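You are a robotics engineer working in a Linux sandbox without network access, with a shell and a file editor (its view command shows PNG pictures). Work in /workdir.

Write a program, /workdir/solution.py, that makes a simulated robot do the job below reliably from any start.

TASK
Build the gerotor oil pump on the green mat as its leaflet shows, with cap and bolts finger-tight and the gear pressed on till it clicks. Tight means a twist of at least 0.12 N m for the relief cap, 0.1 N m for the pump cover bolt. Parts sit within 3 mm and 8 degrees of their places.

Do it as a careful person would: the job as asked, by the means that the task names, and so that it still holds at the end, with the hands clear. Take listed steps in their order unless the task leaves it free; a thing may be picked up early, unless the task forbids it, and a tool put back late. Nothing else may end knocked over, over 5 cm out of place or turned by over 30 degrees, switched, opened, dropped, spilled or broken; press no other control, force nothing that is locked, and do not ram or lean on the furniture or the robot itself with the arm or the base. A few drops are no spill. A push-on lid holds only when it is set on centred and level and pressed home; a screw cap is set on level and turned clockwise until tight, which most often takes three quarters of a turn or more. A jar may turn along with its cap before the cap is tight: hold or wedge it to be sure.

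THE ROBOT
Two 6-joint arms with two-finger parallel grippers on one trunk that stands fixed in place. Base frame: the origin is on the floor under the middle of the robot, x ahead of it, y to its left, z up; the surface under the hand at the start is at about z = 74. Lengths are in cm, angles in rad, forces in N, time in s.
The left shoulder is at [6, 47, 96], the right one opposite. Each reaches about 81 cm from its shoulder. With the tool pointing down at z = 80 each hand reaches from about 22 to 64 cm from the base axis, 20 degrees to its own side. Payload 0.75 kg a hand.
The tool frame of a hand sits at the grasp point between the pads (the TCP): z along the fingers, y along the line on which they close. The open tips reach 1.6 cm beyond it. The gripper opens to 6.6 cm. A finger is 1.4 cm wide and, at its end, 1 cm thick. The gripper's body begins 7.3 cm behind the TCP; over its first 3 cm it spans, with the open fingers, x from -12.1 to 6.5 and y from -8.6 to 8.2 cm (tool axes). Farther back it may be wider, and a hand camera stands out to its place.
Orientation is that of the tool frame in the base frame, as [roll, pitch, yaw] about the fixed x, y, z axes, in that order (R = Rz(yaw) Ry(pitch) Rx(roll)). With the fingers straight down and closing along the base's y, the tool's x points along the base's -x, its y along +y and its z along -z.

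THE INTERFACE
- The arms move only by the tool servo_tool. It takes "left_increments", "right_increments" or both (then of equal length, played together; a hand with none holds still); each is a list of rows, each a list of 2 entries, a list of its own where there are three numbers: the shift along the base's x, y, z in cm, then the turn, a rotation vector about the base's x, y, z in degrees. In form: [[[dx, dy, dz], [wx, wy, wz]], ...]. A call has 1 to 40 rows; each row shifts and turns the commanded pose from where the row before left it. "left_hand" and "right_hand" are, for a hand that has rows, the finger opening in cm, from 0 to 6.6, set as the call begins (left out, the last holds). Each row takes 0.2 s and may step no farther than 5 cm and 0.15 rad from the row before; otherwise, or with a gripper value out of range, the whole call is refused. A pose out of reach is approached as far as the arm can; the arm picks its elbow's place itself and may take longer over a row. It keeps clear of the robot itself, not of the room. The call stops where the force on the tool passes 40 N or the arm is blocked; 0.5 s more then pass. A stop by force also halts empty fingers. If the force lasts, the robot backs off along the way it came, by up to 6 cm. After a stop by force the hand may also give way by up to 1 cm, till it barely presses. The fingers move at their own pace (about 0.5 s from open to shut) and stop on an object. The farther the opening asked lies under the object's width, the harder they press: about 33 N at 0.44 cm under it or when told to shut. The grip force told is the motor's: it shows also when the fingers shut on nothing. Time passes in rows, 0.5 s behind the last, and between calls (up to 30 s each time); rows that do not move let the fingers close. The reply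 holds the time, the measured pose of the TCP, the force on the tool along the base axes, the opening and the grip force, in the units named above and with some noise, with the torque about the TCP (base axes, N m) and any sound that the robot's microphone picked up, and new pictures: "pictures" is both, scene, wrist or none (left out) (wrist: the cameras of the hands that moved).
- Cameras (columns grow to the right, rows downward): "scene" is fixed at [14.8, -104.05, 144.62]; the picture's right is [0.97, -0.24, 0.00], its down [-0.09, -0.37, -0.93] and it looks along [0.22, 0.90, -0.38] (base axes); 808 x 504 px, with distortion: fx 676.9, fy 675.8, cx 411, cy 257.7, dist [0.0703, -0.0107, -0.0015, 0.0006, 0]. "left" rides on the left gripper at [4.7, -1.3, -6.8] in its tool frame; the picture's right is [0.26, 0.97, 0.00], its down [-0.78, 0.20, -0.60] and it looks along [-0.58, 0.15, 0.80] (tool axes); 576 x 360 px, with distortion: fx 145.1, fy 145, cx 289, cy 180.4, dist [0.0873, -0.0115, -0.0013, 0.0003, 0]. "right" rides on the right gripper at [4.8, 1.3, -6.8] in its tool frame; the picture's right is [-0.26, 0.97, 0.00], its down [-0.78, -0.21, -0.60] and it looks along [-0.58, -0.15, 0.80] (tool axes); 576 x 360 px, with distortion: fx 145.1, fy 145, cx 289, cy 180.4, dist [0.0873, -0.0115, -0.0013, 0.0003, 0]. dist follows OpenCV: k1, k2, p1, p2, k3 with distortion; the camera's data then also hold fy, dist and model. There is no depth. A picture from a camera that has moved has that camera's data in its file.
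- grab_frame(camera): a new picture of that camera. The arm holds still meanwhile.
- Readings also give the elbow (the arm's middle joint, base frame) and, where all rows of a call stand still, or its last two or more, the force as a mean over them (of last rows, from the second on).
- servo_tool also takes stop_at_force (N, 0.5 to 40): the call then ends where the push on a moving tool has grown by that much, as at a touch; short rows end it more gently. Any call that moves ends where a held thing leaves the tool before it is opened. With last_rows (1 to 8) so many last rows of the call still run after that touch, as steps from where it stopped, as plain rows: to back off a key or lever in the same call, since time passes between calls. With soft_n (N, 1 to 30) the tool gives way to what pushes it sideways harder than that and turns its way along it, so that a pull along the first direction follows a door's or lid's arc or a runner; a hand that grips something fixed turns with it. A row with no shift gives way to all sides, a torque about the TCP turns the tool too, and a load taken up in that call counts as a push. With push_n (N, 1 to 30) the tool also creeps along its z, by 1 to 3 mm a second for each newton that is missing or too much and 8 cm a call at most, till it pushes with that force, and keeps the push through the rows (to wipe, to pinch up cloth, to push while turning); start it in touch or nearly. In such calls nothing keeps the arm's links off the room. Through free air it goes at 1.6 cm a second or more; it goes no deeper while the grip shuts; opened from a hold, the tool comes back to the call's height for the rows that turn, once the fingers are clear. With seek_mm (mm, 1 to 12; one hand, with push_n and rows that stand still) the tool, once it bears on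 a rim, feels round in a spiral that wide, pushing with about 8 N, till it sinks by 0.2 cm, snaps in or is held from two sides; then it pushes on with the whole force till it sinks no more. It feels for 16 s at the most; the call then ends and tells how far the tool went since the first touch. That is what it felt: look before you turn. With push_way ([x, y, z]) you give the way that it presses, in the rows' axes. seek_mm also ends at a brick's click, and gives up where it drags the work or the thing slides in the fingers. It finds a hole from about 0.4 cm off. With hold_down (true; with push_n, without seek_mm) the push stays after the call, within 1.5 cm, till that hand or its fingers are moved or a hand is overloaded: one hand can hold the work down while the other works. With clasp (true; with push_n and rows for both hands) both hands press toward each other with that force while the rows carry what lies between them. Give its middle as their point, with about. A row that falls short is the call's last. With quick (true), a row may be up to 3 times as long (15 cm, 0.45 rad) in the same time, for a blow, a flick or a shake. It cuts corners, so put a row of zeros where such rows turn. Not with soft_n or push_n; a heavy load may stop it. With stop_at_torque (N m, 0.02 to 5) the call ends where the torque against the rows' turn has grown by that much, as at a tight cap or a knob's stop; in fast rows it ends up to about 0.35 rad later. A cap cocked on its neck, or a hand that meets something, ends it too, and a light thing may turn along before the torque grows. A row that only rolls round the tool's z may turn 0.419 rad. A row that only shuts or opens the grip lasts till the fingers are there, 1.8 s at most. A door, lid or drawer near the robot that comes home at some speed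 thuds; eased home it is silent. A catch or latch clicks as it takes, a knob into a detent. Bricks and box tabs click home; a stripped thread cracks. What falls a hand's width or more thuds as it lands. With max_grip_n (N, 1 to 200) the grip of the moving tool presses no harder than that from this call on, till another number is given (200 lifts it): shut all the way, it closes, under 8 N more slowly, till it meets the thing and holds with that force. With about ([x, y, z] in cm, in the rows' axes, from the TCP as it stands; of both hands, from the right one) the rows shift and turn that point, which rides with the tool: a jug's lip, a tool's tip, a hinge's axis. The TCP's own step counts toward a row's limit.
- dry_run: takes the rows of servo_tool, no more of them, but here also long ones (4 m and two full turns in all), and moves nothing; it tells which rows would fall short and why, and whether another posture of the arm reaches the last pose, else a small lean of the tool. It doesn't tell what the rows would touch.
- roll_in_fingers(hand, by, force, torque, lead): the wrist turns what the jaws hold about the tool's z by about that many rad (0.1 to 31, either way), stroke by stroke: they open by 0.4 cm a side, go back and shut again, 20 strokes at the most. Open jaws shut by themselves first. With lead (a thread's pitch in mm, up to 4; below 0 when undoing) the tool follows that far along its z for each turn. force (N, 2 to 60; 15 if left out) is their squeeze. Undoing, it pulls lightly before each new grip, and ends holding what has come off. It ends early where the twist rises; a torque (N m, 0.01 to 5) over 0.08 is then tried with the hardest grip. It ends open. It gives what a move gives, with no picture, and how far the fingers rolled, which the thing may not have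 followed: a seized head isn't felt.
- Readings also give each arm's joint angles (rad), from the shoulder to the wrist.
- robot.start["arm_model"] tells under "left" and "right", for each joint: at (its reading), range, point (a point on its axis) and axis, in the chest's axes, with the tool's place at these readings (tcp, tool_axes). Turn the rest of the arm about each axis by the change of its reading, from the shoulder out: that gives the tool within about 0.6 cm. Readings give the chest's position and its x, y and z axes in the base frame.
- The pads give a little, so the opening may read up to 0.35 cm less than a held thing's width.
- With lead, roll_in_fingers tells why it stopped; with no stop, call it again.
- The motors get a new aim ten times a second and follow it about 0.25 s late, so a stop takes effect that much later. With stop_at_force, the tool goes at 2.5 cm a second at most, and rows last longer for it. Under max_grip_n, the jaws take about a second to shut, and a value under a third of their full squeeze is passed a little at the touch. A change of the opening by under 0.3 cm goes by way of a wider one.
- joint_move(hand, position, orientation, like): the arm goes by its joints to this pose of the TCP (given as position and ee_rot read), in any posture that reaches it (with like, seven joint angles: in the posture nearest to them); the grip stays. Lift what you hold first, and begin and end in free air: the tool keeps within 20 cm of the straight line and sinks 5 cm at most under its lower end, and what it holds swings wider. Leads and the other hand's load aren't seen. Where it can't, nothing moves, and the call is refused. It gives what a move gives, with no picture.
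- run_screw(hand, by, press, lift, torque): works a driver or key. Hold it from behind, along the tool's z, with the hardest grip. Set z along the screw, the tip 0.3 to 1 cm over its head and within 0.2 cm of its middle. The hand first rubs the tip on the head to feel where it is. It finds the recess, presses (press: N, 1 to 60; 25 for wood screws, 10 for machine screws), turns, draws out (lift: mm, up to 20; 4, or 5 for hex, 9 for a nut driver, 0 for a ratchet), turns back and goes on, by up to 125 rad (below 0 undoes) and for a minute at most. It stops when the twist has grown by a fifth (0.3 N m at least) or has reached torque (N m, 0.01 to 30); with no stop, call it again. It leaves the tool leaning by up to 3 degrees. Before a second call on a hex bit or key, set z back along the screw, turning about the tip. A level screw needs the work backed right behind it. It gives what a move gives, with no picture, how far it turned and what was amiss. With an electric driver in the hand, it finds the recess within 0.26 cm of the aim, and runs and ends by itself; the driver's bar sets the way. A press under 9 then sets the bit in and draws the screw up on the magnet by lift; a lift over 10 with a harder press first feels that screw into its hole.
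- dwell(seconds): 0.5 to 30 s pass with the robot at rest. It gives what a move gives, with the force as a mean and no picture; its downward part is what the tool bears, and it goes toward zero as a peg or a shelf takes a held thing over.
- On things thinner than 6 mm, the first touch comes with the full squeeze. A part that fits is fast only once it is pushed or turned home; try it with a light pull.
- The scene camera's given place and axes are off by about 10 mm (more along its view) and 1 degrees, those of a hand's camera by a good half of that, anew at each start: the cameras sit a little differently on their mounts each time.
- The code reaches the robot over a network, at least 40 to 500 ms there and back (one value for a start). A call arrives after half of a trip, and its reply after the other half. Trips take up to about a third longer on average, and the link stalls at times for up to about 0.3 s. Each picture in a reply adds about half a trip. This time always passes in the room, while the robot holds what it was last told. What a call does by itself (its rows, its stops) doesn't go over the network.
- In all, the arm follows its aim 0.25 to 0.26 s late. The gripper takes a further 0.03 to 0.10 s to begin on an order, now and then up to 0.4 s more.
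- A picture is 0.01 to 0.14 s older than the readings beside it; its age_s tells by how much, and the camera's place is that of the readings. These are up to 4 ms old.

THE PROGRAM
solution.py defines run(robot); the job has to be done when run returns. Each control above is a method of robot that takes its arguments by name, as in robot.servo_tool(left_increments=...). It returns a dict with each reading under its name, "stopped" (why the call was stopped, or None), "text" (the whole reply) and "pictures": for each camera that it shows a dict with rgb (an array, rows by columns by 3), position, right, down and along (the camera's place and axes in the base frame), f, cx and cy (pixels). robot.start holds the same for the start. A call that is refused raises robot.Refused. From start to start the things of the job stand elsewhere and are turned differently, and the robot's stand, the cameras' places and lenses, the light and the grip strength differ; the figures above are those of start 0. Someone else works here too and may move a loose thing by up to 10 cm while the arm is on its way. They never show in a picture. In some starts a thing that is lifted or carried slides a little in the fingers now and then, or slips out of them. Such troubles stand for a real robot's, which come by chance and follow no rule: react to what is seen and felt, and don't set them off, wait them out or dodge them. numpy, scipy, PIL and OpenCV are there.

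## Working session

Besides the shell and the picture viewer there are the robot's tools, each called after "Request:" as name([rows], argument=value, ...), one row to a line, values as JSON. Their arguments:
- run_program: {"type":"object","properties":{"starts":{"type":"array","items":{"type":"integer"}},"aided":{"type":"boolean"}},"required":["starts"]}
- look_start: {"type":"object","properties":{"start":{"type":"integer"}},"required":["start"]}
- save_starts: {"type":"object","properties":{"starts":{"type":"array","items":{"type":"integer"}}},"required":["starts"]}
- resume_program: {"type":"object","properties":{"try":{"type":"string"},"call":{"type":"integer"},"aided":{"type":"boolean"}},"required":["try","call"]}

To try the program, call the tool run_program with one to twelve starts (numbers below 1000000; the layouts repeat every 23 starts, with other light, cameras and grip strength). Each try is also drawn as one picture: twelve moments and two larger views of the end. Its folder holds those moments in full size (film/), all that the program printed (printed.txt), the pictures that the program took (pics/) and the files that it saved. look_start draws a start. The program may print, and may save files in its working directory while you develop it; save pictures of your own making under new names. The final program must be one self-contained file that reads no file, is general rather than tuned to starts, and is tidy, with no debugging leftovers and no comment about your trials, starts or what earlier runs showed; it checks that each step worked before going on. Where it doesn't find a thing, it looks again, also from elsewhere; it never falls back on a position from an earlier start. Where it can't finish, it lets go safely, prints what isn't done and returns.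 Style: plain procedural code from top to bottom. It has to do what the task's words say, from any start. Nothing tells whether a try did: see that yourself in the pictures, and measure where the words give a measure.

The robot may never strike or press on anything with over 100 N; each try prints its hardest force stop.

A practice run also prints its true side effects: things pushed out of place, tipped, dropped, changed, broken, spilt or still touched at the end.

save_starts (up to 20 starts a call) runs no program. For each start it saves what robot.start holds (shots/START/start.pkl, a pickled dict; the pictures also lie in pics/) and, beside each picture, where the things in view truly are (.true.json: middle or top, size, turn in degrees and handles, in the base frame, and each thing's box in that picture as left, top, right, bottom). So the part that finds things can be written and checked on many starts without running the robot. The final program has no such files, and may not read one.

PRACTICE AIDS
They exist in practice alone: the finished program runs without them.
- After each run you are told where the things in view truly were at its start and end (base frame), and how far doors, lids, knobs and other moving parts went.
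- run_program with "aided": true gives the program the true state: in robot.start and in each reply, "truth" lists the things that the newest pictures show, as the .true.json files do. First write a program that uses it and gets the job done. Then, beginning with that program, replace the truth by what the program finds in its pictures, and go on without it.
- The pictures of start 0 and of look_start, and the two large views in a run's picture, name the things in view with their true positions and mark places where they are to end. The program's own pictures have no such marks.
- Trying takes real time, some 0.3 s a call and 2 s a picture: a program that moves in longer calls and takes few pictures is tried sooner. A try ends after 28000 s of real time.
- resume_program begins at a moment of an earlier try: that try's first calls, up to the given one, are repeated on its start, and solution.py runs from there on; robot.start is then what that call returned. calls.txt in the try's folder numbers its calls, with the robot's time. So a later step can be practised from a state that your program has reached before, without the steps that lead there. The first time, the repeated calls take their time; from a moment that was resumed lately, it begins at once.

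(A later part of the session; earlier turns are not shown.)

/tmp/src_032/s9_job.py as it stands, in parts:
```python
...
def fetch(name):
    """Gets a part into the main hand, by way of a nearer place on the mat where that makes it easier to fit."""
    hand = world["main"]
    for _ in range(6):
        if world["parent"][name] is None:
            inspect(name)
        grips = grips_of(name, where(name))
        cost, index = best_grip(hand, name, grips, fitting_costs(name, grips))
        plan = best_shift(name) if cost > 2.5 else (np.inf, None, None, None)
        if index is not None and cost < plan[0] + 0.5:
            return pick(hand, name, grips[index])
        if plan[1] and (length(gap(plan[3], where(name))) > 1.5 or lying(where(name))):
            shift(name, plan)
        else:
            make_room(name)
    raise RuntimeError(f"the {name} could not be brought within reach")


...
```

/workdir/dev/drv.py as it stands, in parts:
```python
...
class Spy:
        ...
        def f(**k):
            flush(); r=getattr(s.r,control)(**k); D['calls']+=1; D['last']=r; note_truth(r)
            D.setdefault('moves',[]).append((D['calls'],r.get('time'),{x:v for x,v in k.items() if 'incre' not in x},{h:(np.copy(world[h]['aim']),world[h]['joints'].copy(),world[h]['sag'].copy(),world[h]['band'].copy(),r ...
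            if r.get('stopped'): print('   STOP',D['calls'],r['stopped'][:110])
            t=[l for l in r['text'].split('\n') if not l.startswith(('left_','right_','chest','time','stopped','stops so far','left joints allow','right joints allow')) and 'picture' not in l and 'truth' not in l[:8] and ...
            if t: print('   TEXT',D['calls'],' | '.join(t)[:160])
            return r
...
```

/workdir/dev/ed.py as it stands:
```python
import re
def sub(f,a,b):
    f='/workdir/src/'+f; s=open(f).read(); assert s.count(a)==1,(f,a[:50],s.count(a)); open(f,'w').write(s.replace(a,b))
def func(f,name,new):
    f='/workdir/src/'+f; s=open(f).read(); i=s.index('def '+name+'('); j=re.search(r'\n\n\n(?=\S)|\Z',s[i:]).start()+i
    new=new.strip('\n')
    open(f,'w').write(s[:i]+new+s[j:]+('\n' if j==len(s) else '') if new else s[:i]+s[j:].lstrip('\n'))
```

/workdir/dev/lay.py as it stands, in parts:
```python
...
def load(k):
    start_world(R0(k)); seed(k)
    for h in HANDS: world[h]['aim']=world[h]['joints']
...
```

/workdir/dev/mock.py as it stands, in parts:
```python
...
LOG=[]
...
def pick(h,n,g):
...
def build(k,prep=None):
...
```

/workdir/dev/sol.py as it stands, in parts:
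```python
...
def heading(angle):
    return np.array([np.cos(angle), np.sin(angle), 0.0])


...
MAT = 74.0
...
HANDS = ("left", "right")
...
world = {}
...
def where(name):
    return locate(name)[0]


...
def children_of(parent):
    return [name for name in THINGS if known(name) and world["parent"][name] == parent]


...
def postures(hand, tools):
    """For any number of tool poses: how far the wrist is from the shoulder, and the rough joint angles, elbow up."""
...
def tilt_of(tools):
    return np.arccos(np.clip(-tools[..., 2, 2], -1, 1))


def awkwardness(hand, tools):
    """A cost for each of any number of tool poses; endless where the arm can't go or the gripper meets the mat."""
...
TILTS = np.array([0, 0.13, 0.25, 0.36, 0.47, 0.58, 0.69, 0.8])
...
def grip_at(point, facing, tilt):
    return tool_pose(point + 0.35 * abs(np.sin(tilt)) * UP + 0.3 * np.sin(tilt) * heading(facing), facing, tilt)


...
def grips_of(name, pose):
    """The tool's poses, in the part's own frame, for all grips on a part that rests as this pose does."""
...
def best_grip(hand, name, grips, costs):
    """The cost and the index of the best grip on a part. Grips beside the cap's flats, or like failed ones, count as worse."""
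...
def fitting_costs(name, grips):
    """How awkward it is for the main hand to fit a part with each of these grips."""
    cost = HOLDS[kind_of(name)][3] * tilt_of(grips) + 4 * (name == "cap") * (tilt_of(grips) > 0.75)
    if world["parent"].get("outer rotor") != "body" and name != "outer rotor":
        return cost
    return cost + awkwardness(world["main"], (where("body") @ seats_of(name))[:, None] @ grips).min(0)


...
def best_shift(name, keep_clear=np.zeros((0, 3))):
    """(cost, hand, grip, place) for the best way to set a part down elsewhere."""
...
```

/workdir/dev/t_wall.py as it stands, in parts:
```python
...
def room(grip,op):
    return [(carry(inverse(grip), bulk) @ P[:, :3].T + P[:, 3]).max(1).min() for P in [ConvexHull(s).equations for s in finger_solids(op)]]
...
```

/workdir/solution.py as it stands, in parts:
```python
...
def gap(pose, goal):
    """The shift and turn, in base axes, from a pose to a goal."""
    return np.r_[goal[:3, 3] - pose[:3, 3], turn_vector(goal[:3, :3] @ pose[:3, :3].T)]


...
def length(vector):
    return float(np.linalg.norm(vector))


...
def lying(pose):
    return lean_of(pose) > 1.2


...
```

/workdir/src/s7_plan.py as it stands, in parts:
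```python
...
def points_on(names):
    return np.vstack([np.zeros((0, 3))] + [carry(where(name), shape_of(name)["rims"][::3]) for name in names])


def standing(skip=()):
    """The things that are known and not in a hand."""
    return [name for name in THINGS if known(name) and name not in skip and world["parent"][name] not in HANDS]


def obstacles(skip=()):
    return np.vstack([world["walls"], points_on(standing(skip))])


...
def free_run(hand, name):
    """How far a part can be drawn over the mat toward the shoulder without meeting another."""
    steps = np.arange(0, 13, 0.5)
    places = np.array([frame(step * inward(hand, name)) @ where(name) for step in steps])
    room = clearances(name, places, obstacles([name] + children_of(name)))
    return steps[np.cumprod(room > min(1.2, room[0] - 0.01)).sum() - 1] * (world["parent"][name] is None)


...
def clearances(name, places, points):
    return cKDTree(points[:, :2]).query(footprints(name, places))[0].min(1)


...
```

```bash
cd /workdir; cat src/s5_world.py; cat dev/tracer.py
```

```text
# ---------------------------------------------------------------- what the robot believes
# One Kalman filter holds the errors of the joint readings, the play of each arm and the pose of every thing.
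# Each node has six entries in it. A thing's parent is the room (None), a hand or the pump body.

HANDS = ("left", "right")
JOINTS = [0, 1, 3, 4, 5, 6]
NODES = [hand + part for hand in HANDS for part in (" joints", " play", "")] + THINGS
PLAY = np.array([0.12, 0.12, 0.1, 0.005, 0.005, 0.005])
BAND = np.array([0.002, 0.02, 0.0075, 0.0025, 0.0042, 0.0025])
world = {}


def slot(name):
    return slice(6 * NODES.index(name), 6 * NODES.index(name) + 6)


def known(name):
    return name in world["pose"]


def make_chain(start, hand):
    """The arm's joints. Those that count the other way round in a mirrored arm get a sign, so both arms read alike."""
    model = start["arm_model"][hand]
    chest = frame(start["chest position"], np.array(start["chest axes"], float).T)
    axes = np.array(model["axis"], float)[JOINTS] @ chest[:3, :3].T
    signs = np.where([1, 0, 0, 1, 0, 1], -np.sign(axes[0, 2]), 1)
    tool = turn(turn_vector(np.array(model["tool_axes"], float).T))
    return {"at": np.array(model["at"], float)[JOINTS] * signs, "range": np.array(model["range"], float)[JOINTS],
            "signs": signs, "axes": axes * (signs / np.linalg.norm(axes, axis=1))[:, None],
            "points": carry(chest, np.array(model["point"], float)[JOINTS]), "tool": chest @ frame(model["tcp"], tool)}


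def forward(chain, joints):
    """The tool's pose, and its shift and turn in base axes for a step of each joint."""
    turns = Rotation.from_rotvec(chain["axes"] * (joints - chain["at"])[:, None]).as_matrix()
    pose, points, axes = np.eye(4), [], []
    for point, axis, matrix in zip(chain["points"], chain["axes"], turns):
        points.append(carry(pose, point))
        axes.append(pose[:3, :3] @ axis)
        pose = pose @ frame(point - matrix @ point, matrix)
    pose = pose @ chain["tool"]
    return pose, np.vstack([np.cross(axes, pose[:3, 3] - points).T, np.transpose(axes)])


def solve_joints(chain, goal, joints):
    """The joint angles near the given ones that reach the goal, or None."""
    scale = np.array([1, 1, 1, 20, 20, 20])
    for _ in range(25):
        pose, rates = forward(chain, joints)
        miss, rates = gap(pose, goal) * scale, rates * scale[:, None]
        if length(miss) < 0.002:
            return joints
        step = np.linalg.solve(rates.T @ rates + 0.02 * np.eye(6), rates.T @ miss)
        joints = joints + step / max(1, np.abs(step).max() / 0.4)
    return None


def read_pose(reply, hand):
    return frame(reply[hand + "_position"], Rotation.from_euler("xyz", reply[hand + "_ee_rot"]).as_matrix())


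def set_node(name, parent, pose, spread):
    """Gives a node a new pose that owes nothing to what was believed before."""
    world["parent"][name], world["pose"][name] = parent, pose
    world["spread"][slot(name), :] = world["spread"][:, slot(name)] = 0
    doubt(name, spread)


def stand(name, pose, spread, lean=0.002):
    """Like set_node, for a thing that rests on the mat: it is free to shift and turn only on the level."""
    set_node(name, None, pose, np.zeros(6))
    doubt(name, [spread[0], spread[0], 0.02 + lean, lean, lean, spread[1]], LEVEL)


def doubt(name, spread, axes=None, pivot=(0, 0, 0)):
    """The node may have shifted, and turned about one of its points, by so much: in its own axes or in a pose's."""
    turned = np.eye(6) if axes is None else np.kron(np.eye(2), where(name)[:3, :3].T @ axes[:3, :3])
    steps = passed_on(inverse(frame(pivot))) @ turned * spread
    world["spread"][slot(name), slot(name)] += steps @ steps.T


def doubt_arm(hand):
    """Drops all certainty about an arm's errors, and keeps only the best guess at those of its joints."""
    world["spread"][slot(hand + " joints"), :] = world["spread"][:, slot(hand + " joints")] = 0
    doubt(hand + " joints", np.radians([2.5, 1.5, 2.5, 6, 3, 4]))
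    set_node(hand + " play", hand + " joints", np.eye(4), PLAY)
    set_node(hand, hand + " play", np.eye(4), [0.15, 0.1, 0.3, 0.005, 0.007, 0.005])


def start_world(robot):
    world.clear()
    world.update(robot=robot, parent={}, pose={}, spread=np.zeros((6 * len(NODES),) * 2), walls=np.zeros((0, 3)),
                 working=None, heard="", astray=set(), failed=[], cleared=[], balked=[])
    for hand in HANDS:
        told = inverse(read_pose(robot.start, hand)) @ make_view(robot.start["pictures"][hand])["told"]
        world[hand] = {"chain": make_chain(robot.start, hand), "mount": told, "error": np.zeros(6), "sag": np.zeros(6),
                       "band": BAND, "aim": None}
        doubt_arm(hand)
    take_readings(robot.start)


def take_readings(reply):
    """Notes where the motors stand. The farther an arm has gone, the less is known of its play."""
    for hand in HANDS:
        arm = world[hand]
        pose, arm["angles"] = read_pose(reply, hand), reply[hand + "_joint angles"]
        rough = np.array(arm["angles"])[JOINTS] * arm["chain"]["signs"]
        joints = solve_joints(arm["chain"], pose, rough)
        keep = np.exp(-length(gap(arm.get("read", pose), pose) * [1, 1, 1, 10, 10, 10]) / 10)
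        arm.update(read=pose, joints=rough if joints is None else joints, opening=reply[hand + "_gripper_width"])
        name = hand + " play"
        world["pose"][name] = nudge(keep * difference(np.eye(4), world["pose"][name]))
        world["spread"][slot(name), :] *= keep
        world["spread"][:, slot(name)] *= keep
        doubt(name, PLAY * np.sqrt(1 - keep ** 2))


def locate(name):
    """A node's pose in the room, and its step in its own axes for each entry of the filter."""
    rates = np.zeros((6, len(world["spread"])))
    if name is None:
        return np.eye(4), rates
    if name.endswith("joints"):
        arm = world[name.split()[0]]
        pose, turned = forward(arm["chain"], arm["joints"] + arm["error"])
        rates[:, slot(name)] = np.kron(np.eye(2), pose[:3, :3].T) @ turned
        return pose, rates
    base, rates = locate(world["parent"][name])
    rates = passed_on(world["pose"][name]) @ rates
    rates[:, slot(name)] += np.eye(6)
    return base @ world["pose"][name], rates


def where(name):
    return locate(name)[0]


def relate(base, name):
    """Like locate, but as seen from another node."""
    (origin, origin_rates), (pose, rates) = locate(base), locate(name)
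    pose = inverse(origin) @ pose
    return pose, rates - passed_on(pose) @ origin_rates


def attach(name, parent):
    """From now on the thing moves with this parent."""
    pose, rates = relate(parent, name)
    change = np.eye(len(world["spread"]))
    change[slot(name)] = rates
    world["spread"] = change @ world["spread"] @ change.T
    world["parent"][name], world["pose"][name] = parent, pose


def displace(name, step):
    """Moves a node by a known step in its own frame."""
    change = np.eye(len(world["spread"]))
    change[slot(name), slot(name)] = passed_on(step)
    world["spread"] = change @ world["spread"] @ change.T
    world["pose"][name] = nudge(difference(np.eye(4), world["pose"][name] @ step))


def learn(rates, step, information):
    """Takes in a measurement that has moved the entries picked by the rates by this step."""
    shared = world["spread"] @ rates.T
    before = np.linalg.inv(rates @ shared)
    gain = shared @ before
    spread = world["spread"] - gain @ shared.T + gain @ np.linalg.inv(before + information) @ gain.T
    world["spread"] = (spread + spread.T) / 2
    change = gain @ step
    for hand in HANDS:
        world[hand]["error"] = world[hand]["error"] + change[slot(hand + " joints")]
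    for name in world["pose"]:
        world["pose"][name] = world["pose"][name] @ nudge(change[slot(name)])


def hand_view(hand, picture):
    view = make_view(picture)
    back = inverse(world[hand]["mount"])
    solids = finger_solids(world[hand]["opening"])
    fingers = [ConvexHull(carry(back, solid)).equations for solid in solids]
    return dict(view, hand=hand, joints=world[hand]["joints"], back=back, fingers=fingers)


def children_of(parent):
    return [name for name in THINGS if known(name) and world["parent"][name] == parent]


def edges_of(view, name):
    """The edges that the camera should see of a thing and of all that it carries, in the thing's own frame."""
    group, back = [name] + children_of(name), inverse(where(name))
    eye = (back @ where(view["hand"]) @ inverse(view["back"]))[:3, 3]
    others = [(shape_of(other), back @ where(other)) for other in THINGS if other not in group and known(other)]
    screens = [(shape, place) for shape, place in others if length(np.cross(place[:3, 3], eye)) / length(eye)
               < np.abs(shape["bounds"]).max() + np.abs(shape_of(name)["bounds"]).max()]
    return visible_edges([(shape_of(member), back @ where(member)) for member in group], screens, eye)


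def prominence(view, name):
    """A measure of how much a picture should show of a thing."""
    points = carry(view["back"] @ relate(view["hand"], name)[0], shape_of(name)["edges"][::5, :3])
    return in_sight(view, points, project(view, points)) @ (1 / np.linalg.norm(points, axis=1))


def match(view, name, farthest=45):
    """Fits a thing to the picture, within so many pixels of where it is believed to be."""
    pose, rates = relate(view["hand"], name)
    pose = view["back"] @ pose
    edges = edges_of(view, name) if prominence(view, name) else np.zeros((0, 8))
    fit = search_pose(view, pose, edges, rates @ world["spread"] @ rates.T, farthest)
    return dict(fit, rates=rates, step=difference(pose, fit["pose"]))


def measure(view, name, farthest=45):
    """Whether the picture shows the thing where it is believed to be; if so, the belief is corrected.
    The wider the search and the less there is to see, the better the fit has to be."""
    fit = match(view, name, farthest)
    good = fit["score"] > 0.42 + np.clip(0.7 * (fit["reach"] - 3) / (fit["count"] + 1), 0, 0.3) and fit["strain"] < 30
    if good:
        learn(fit["rates"], fit["step"], fit["information"])
    return good
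"""wraps the main steps of sol with logging"""
from drv import *
import drv, functools
def short(a):
    if isinstance(a,str): return a
    if isinstance(a,np.ndarray) and a.shape==(4,4): return f'{a[:3,3].round(1)}t{np.degrees(min(tilt_of(a),lean_of(a))):.0f}'
    if isinstance(a,float): return f'{a:.2f}'
    return ''
def wrapf(name,after=None,before=True):
    f=getattr(sol,name)
    def g(*a,**k):
        flush()
        if before: print(f"# {name}",*[short(x) for x in a],f"@{D['calls']}")
        r=f(*a,**k); flush()
        if after: after(r,*a)
        return r
    setattr(sol,name,g)
def st(h,t=''):
    r=D['last']; print('  ',t,'tip',carry(where(h),TIP),'Fz',r[h+'_force'][2],'p %.1f'%pressure(h),'tw %.3f lag %.0f'%(twist_of(h,r),100*strain_of(h)),'w',r[h+'_gripper_width'])
def inhand(n): P=world['pose'][n]; print('   in hand',n,P[:3,3],'axis',P[:3,2],'w',world[world['parent'][n]]['opening']); tr(n)
def install():
    wrapf('survey',lambda r:[tr(n) for n in ('body','cover','inner rotor')]); wrapf('choose_arm',lambda r:print('   main',world['main']))
    wrapf('fit'); wrapf('inspect',lambda r,n:tr(n)); wrapf('pick',lambda r,h,n,g:inhand(n)); wrapf('put',lambda r,h,n,p:tr(n)); wrapf('insert',lambda r,n:tr(n,'body'))
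    wrapf('check_hold',lambda r,v,n:(r or print('   not seen in hand',n),inhand(n)),False); wrapf('lower',lambda r,h,g,*a:print('   lowered %.2f'%r,'miss',miss_of(h,g,*a[:1])[:2],'p %.1f'%pressure(h)),False)
    wrapf('check_home',lambda r,n,*a:(print('   seated',r,world['pose'][n][:3,3],'lean %.0f yaw %.0f'%(np.degrees(lean_of(world['pose'][n])),np.degrees(yaw_of(world['pose'][n])))),tr(n,'body')))
    wrapf('screw_in',lambda r,n:tr(n,'body')); wrapf('press_on',lambda r,n:tr(n,'body')); wrapf('back_off'); wrapf('set_down'); wrapf('note_miss'); wrapf('regain',lambda r,n:(print('   regained',n,world['parent'][n],where(n)[:3,3]),tr(n,'body'))); wrapf('true_up',lambda r,n:tr(n,'body'))
    wrapf('take_hold',lambda r,h,n:(st(h,'hold %s z %.2f'%(r,world['pose'][n][2,3])),tr(n,'body')),False); wrapf('tighten',lambda r,h:print('   tight',r))
    wrapf('roll',lambda r,h,a,p=1,*x:st(h,'stroke' if p>.05 else 'creep %.0f'%(1000*world[h]['joints'][5])) if p<.2 else None,False)
    wrapf('spot',lambda r,v,n,*a:print('   spot',n,*['%.2f%s'%(m,short(p)) for i,(m,p) in enumerate(r) if not any(rests_alike(n,p,q,.8) for _,q in r[:i])]) if r or 'mat' in world else None,False)
    _p=print
    def trouble(*a):
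        flush(); _p(*a,f"@{D['calls']}")
        if 'slipped' in str(a[-1]): _p('    lost at',carry(where(world['working']),TIP),'body',where('body')[:2,3],'t',D['last']['time'])
        if a[0]=='Trouble:': _p('    at',' < '.join(f.name for f in traceback.extract_tb(sys.exc_info()[2])[::-1] if f.name not in('g','persist')))
    sol.print=trouble
def go(robot):
    begin(robot); install()
    try: sol.run(Spy(robot))
    except Exception: traceback.print_exc(file=sys.stdout)
    finally: end()
```

```bash
cd /workdir/dev; export OMP_NUM_THREADS=1 OPENBLAS_NUM_THREADS=1; python3 - <<'EOF'
from lay import *
load(1)
for h in HANDS:
    print(h, world[h]['chain']['range'].tolist(), world[h]['chain']['points'][1])
h='left'
for R in (59,59.3,59.6,59.9,60.2):
    sol.REACH=R
    best=[]
    for t in TILTS[3:]:
        far=0
        for d in np.arange(60,78,.05):
            P=grip_at(np.r_[world[h]['chain']['points'][1,:2]+d*heading(-.6)[:2],MAT+.85],-.6,t)
            if np.isfinite(sol.awkwardness(h,P)): far=d; j=postures(h,P)
        best.append('%.2f:%.1f(s%.1f j%.2f)'%(t,far,j[0],j[1][1]))
    print(R,*best)
EOF
```

```text
left [[-3.05433, 3.05433], [-1.81514, 1.22173], [0.03491, 3.10669], [-3.05433, 3.05433], [-1.8326, 2.19911], [-3.05433, 3.05433]] [ 6.   47.01 96.  ]
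right [[-3.05433, 3.05433], [-1.81514, 1.22173], [0.03491, 3.10669], [-3.05433, 3.05433], [-1.8326, 2.19911], [-3.05433, 3.05433]] [  6.   -46.99  96.  ]
59 0.36:66.3(s59.0 j1.15) 0.47:68.4(s59.0 j1.16) 0.58:70.3(s58.9 j1.18) 0.69:71.8(s58.5 j1.18) 0.80:73.0(s58.1 j1.18)
59.3 0.36:66.6(s59.3 j1.17) 0.47:68.6(s59.2 j1.18) 0.58:70.3(s58.9 j1.18) 0.69:71.8(s58.5 j1.18) 0.80:73.0(s58.1 j1.18)
59.6 0.36:66.7(s59.4 j1.18) 0.47:68.6(s59.2 j1.18) 0.58:70.3(s58.9 j1.18) 0.69:71.8(s58.5 j1.18) 0.80:73.0(s58.1 j1.18)
59.9 0.36:66.7(s59.4 j1.18) 0.47:68.6(s59.2 j1.18) 0.58:70.3(s58.9 j1.18) 0.69:71.8(s58.5 j1.18) 0.80:73.0(s58.1 j1.18)
60.2 0.36:66.7(s59.4 j1.18) 0.47:68.6(s59.2 j1.18) 0.58:70.3(s58.9 j1.18) 0.69:71.8(s58.5 j1.18) 0.80:73.0(s58.1 j1.18)
```

```bash
cd /workdir/dev; export OMP_NUM_THREADS=1 OPENBLAS_NUM_THREADS=1; python3 - <<'EOF'
from ed import *
sub('s7_plan.py',"room = clearances(name, places, obstacles([name] + children_of(name)))\n    return steps","room = clearances(name, places, points_on(standing([name] + children_of(name))))\n    return steps")
EOF
cd ..; python3 build.py; cd dev; (Q=1 timeout 500 python3 mock.py 0:23 86 109 > /tmp/m1.txt 2>&1 &) ; Q=1 timeout 500 python3 mock.py 1000:1030 > /tmp/m2.txt 2>&1; sleep 5; cat /tmp/m1.txt /tmp/m2.txt | cut -c1-260
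```

```text
1000 left plu:r0> gea:l14> bod:r27[3.2/11.0]> cap:l0> out:l33> gea:l7> plu:l0> gea:l14> plu:l0> ?e brought within reach gea:l14> plu:l0> gea:l14> plu:l0> gea:l14> plu:l0> gea:l14> plu:l0> gea:l14> ?e brought within reach bod:l33[1.6/2.0]> out:r14> out:r14> out
1005 left plu:l0> cap:l14> bod:l33[7.9/10.0]> out:l14> out:l0/-0.0 inn:l0/-0.0 plu:l0/-0.0 spr:l0/-0.0 cap:l0/0.0 cov:l46[0.6/4.0] !! the cover is held in a way in which it can't be fitted 4s
1007 left out:l27> plu:l7> bod:r27[3.1/6.5]> bod:r33[2.6/2.5]> cov:l46[0.8/12.5]> bod:l33[4.2/2.0]> out:r0> ?get at the outer rotor ?get at the outer rotor ?get at the outer rotor !! there is no way to get at the outer rotor 6s
1009 left cov:l0> bod:l14[4.1/12.5]> out:l7/0.0 inn:l0/-0.0 plu:l0/-0.0 spr:l21> spr:l0/0.0 cap:r14> cap:l0/-0.0 cov:l0/0.0 bol1:l0/-0.0 bol2:l0/0.0 ?way to get at the gear ?way to get at the gear ?way to get at the gear !! there is no way to get at the gear 5
1010 right gea:r14> ?way to get at the body ?way to get at the body ?way to get at the body !! there is no way to get at the body 3s
```

```bash
cd /workdir/dev; export OMP_NUM_THREADS=1 OPENBLAS_NUM_THREADS=1; cat t_dead.py; Q=1 python3 t_dead.py 1007,1009,1010 2>&1 | cut -c1-330
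```

```text
"""why a part can't be got at: t_dead.py k,k"""
from mock import *
class Stop(BaseException): pass
_c=sol.clear_away; _m=sol.make_room
def mr(n,*a):
    try: return _m(n,*a)
    except RuntimeError: pass
    P=where(n); g=grips_of(n,P); print(k,n,'at',P[:2,3].round(1),'in rack frame',carry(inverse(where('rack')),P[:3,3])[:2].round(1),'yaw %.0f'%np.degrees(yaw_of(P)),'main',world['main'],'body',where('body')[:2,3].round(),' '.join(LOG)[-80:])
    for h in HANDS:
        T=P@g; a=awkwardness(h,T); ok=np.flatnonzero(np.isfinite(a)); B=gripper_boxes(opening_for(n)); W=world['walls']; nw=54*36
        if not len(ok): print('   ',h,'dist %.1f none'%from_shoulder(h,P[:3,3])[0]); continue
        def hit(t):
            S={o:points_on([o]) for o in standing([n])}; S['leaf']=W[:nw]; S['kit']=W[nw:]
            r={o:room_round(t,B,p) for o,p in S.items()}; o=min(r,key=r.get); return '%s%d:%.1f'%(o[:4],np.argmin([room_round(t,b[None],S[o]) for b in B]),r[o])
        d=drags_for(h,n,T)
        print('   ',h,'dist %.1f run %.1f'%(from_shoulder(h,P[:3,3])[0],free_run(h,n)),' '.join('%.0f/%.0f,%s,d%.1f'%(np.degrees(tilt_of(T[i])),np.degrees(facing_of(T[i])),hit(T[i]),d[i]) for i in ok[np.argsort(d[ok])][:10]))
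    raise Stop
sol.make_room=mr
for k in map(int,sys.argv[1].split(',')):
    try: build(k)
    except Stop: pass
1007 outer rotor at [40.7 -9.6] in rack frame [29.7 -1.8] yaw 90 main left body [55. 19.] bod:r27[3.1/6.5]> bod:r33[2.6/2.5]> cov:l46[0.8/12.5]> bod:l33[4.2/2.0]> out:r0>
    left dist 66.4 run 5.5 46/-45,rack2:0.2,d-3.2 46/-75,rack9:0.2,d-3.0 40/-60,rack2:1.1,d-2.6 40/-45,rack2:0.5,d-2.3 40/-75,rack9:1.1,d-2.1 46/-30,rack2:0.4,d-2.0 46/-90,spri9:0.0,d-1.7 33/-60,rack2:1.4,d-1.5 40/-30,rack2:0.6,d-1.3 33/-45,rack2:0.9,d-1.2
    right dist 51.0 run 12.5 40/30,kit8:0.4,d-16.7 46/75,kit8:0.0,d-16.4 40/75,kit9:0.2,d-15.9 46/15,kit8:2.1,d-15.9 40/15,kit8:2.1,d-15.4 33/75,kit9:0.5,d-15.2 27/60,kit9:1.4,d-15.0 27/30,kit8:1.5,d-14.9 33/15,kit8:2.1,d-14.8 46/90,kit9:0.0,d-14.5
1009 gear at [68.8 13.4] in rack frame [24.3 30.6] yaw -71 main left body [38. 17.] 0.0 spr:l21> spr:l0/0.0 cap:r14> cap:l0/-0.0 cov:l0/0.0 bol1:l0/-0.0 bol2:l0/0.0
    left dist 71.2 run 12.5 46/-26,leaf2:0.0,d0.3 46/-41,leaf2:0.0,d0.6 46/-11,leaf3:0.0,d0.9 40/-26,leaf2:0.0,d1.4 40/-41,leaf1:0.0,d1.6
    right dist 87.1 none
1010 body at [ 70.1 -15.3] in rack frame [30.4 27.6] yaw 38 main right body [ 70. -15.] right gea:r14>
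    left dist 89.4 none
    right dist 71.5 run 12.5 46/38,kit8:0.0,d8.5
```

```bash
cd /workdir/dev; export OMP_NUM_THREADS=1 OPENBLAS_NUM_THREADS=1; python3 lay.py >/dev/null; python3 - <<'EOF'
import cv2,numpy as np
a=cv2.imread('../v/a.png'); b=cv2.imread('../v/m1000.png'); print(a.shape,b.shape)
cv2.imwrite('../v/ab.png',np.vstack([a,b]))
EOF
```

```text
(920, 1530, 3) (230, 1530, 3)
```

View /workdir/v/ab.png

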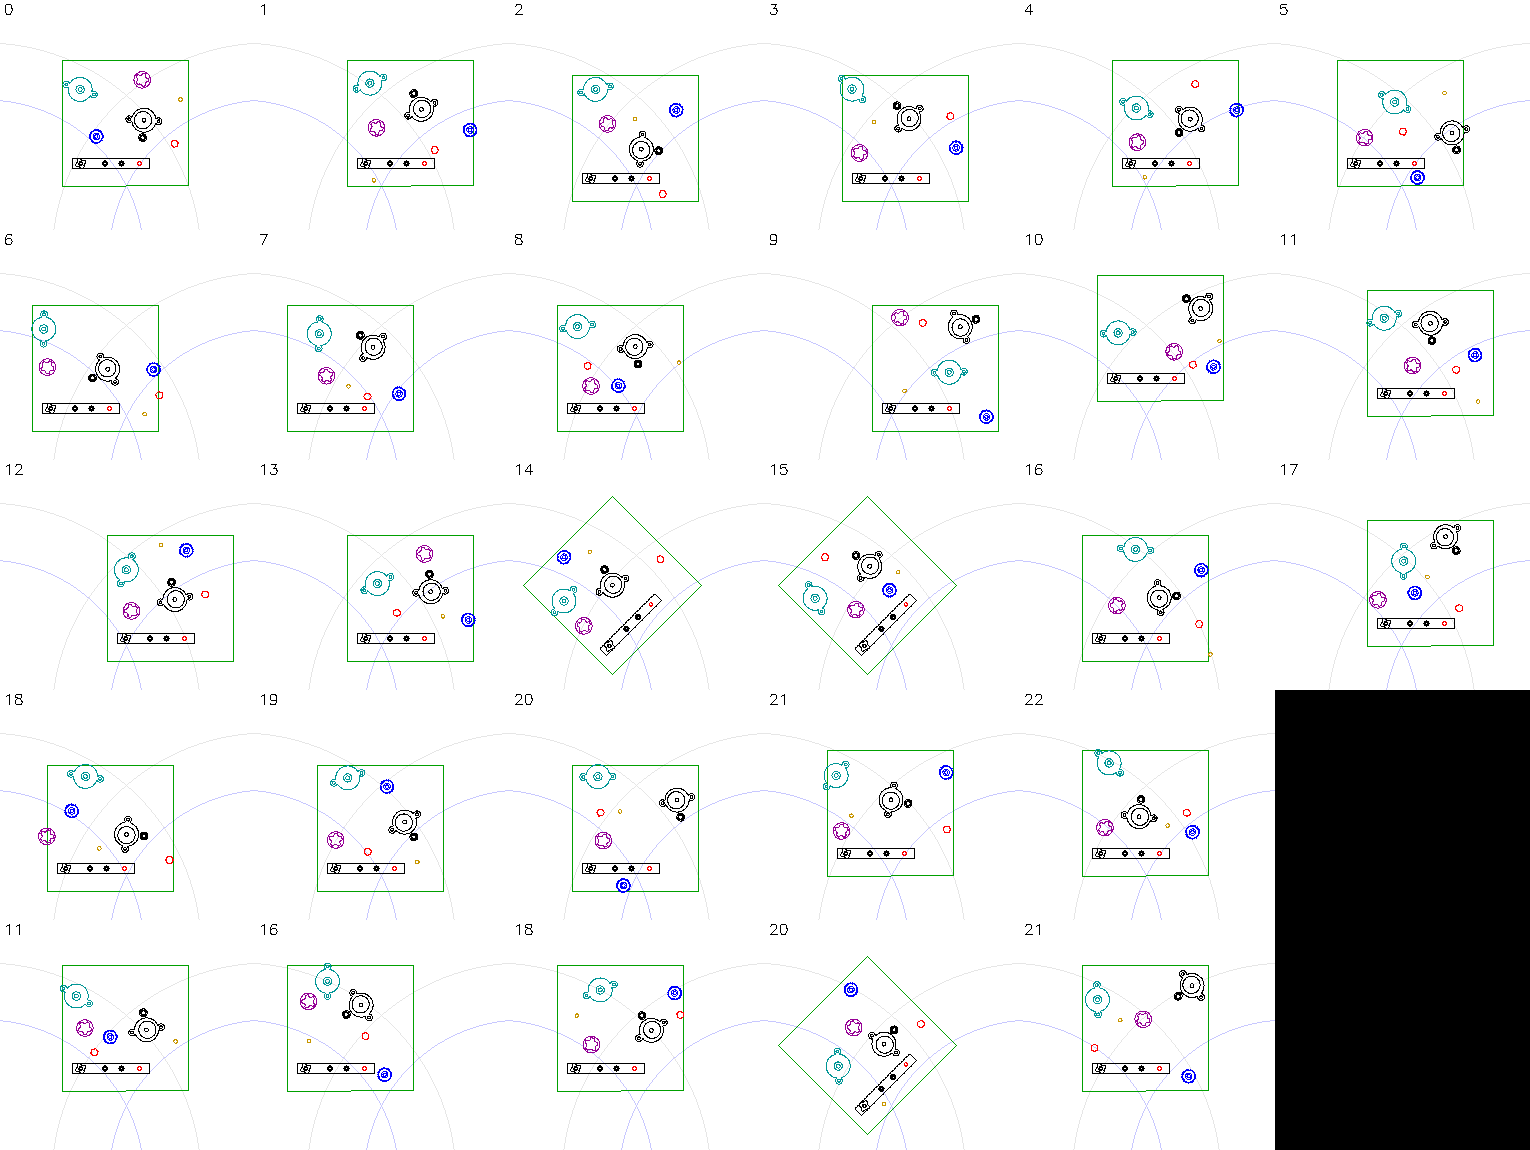

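```bash
cd /workdir/dev; export OMP_NUM_THREADS=1 OPENBLAS_NUM_THREADS=1; cat > t_stuck.py <<'EOF'
"""how often fetch finds a direct grip but the best shift stays in place: t_stuck.py a:b"""
from mock import *
_m=sol.make_room
def mr(n,*a):
    if n!='body':
        g=grips_of(n,where(n)); c,i=best_grip(world['main'],n,g,fitting_costs(n,g)); p=best_shift(n)
        LOG.append('?ROOM %s direct %.1f tilt %s plan %.1f %s'%(n,c,i if i is None else int(np.degrees(tilt_of(g[i]))),p[0],p[1]))
    return _m(n,*a)
sol.make_room=mr
for a in sys.argv[1:]:
    for k in range(*map(int,a.split(':'))): build(k)
EOF
(MOVE=1 Q=1 timeout 550 python3 t_stuck.py 23:115 > /tmp/m1.txt 2>&1 &) ; Q=1 timeout 550 python3 t_stuck.py 1000:1090 > /tmp/m2.txt 2>&1; sleep 20; python3 - <<'EOF'
import re
for f in ('/tmp/m1.txt','/tmp/m2.txt'):
    for l in open(f):
        r=re.findall(r'\?ROOM.*?plan \S+ \S+',l)
        print(l.split()[0],'|'.join(dict.fromkeys(r))[:200],re.findall('!!.*',l), re.findall('!room[^\]]*\]',l)[:1])
EOF
```

```text
24 ?ROOM cover direct inf tilt None plan inf None ['!! there is no way to get at the cover 4s'] []
32 ?ROOM outer rotor direct inf tilt None plan inf None [] []
53  [] ['!room 0.00 cap at [35.  5. 78.]']
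78 ?ROOM outer rotor direct inf tilt None plan inf None [] []
1000  ['!! the body could not be brought within reach 24s'] []
1005  ["!! the cover is held in a way in which it can't be fitted 4s"] []
1007 ?ROOM outer rotor direct 8.3 tilt 26 plan 7.6 right ['!! there is no way to get at the outer rotor 8s'] []
1009 ?ROOM gear direct inf tilt None plan inf None ['!! there is no way to get at the gear 7s'] []
1010  ['!! there is no way to get at the body 3s'] []
1034  ["!! the cover is held in a way in which it can't be fitted 4s"] []
1077 ?ROOM outer rotor direct inf tilt None plan 20.4 left [] []
<stdin>:5: SyntaxWarning: invalid escape sequence '\]'
```

```bash
cd /workdir/dev; export OMP_NUM_THREADS=1 OPENBLAS_NUM_THREADS=1; python3 - <<'EOF'
from ed import *
sub('s9_job.py','''        if index is not None and cost < plan[0] + 0.5:
            return pick(hand, name, grips[index])
        if plan[1] and (length(gap(plan[3], where(name))) > 1.5 or lying(where(name))):
''','''        moves = plan[1] and (length(gap(plan[3], where(name))) > 1.5 or lying(where(name)))
        if index is not None and (cost < plan[0] + 0.5 or not moves):
            return pick(hand, name, grips[index])
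        if moves:
''')
EOF
cd ..; python3 build.py final; python3 dev/lint.py | grep -v "in top"; cd dev; (Q=1 python3 mock.py 0:12 1007 > /tmp/m1.txt 2>&1 &); Q=1 python3 mock.py 12:23; sleep 5; cut -c1-250 /tmp/m1.txt; cd ..; diff solution.py /tmp/solution_032.py | head -50; cp -r src /tmp/src_034; cp solution.py /tmp/solution_034.py
```

```text
unused set()
lines 2293 long []
1104c1104
<     room = clearances(name, places, points_on(standing([name] + children_of(name))))
---
>     room = clearances(name, places, obstacles([name] + children_of(name)))
1322,1323d1321
< # What stands on the next mat: its distance from the green one, its height, and from where to where behind the front edge.
< OTHER_KIT = [(5, 8.2, 0, 15), (6, 6.6, 15, 39), (12.5, 12.8, 20.7, 24)]
1567,1570c1565,1566
<     other_kit = []
<     for clear, top, front, rear in OTHER_KIT:
<         profile = [(clear, z) for z in np.arange(top)] + [(x, top) for x in np.arange(clear, 25, 1.5)]
<         other_kit += [(half[0] + x, back * (y - half[1]), z) for y in np.arange(front, rear, 1.5) for x, z in profile]
---
>     profile = [(5, z) for z in range(8)] + [(x, 8.2) for x in np.arange(5, 25, 1.5)]
>     other_kit = [(half[0] + x, y, z) for y in np.arange(-half[1], half[1], 1.5) for x, z in profile]
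1913,1914c1909
<         moves = plan[1] and (length(gap(plan[3], where(name))) > 1.5 or lying(where(name)))
<         if index is not None and (cost < plan[0] + 0.5 or not moves):
---
>         if index is not None and cost < plan[0] + 0.5:
1916c1911
<         if moves:
---
>         if plan[1] and (length(gap(plan[3], where(name))) > 1.5 or lying(where(name))):
```

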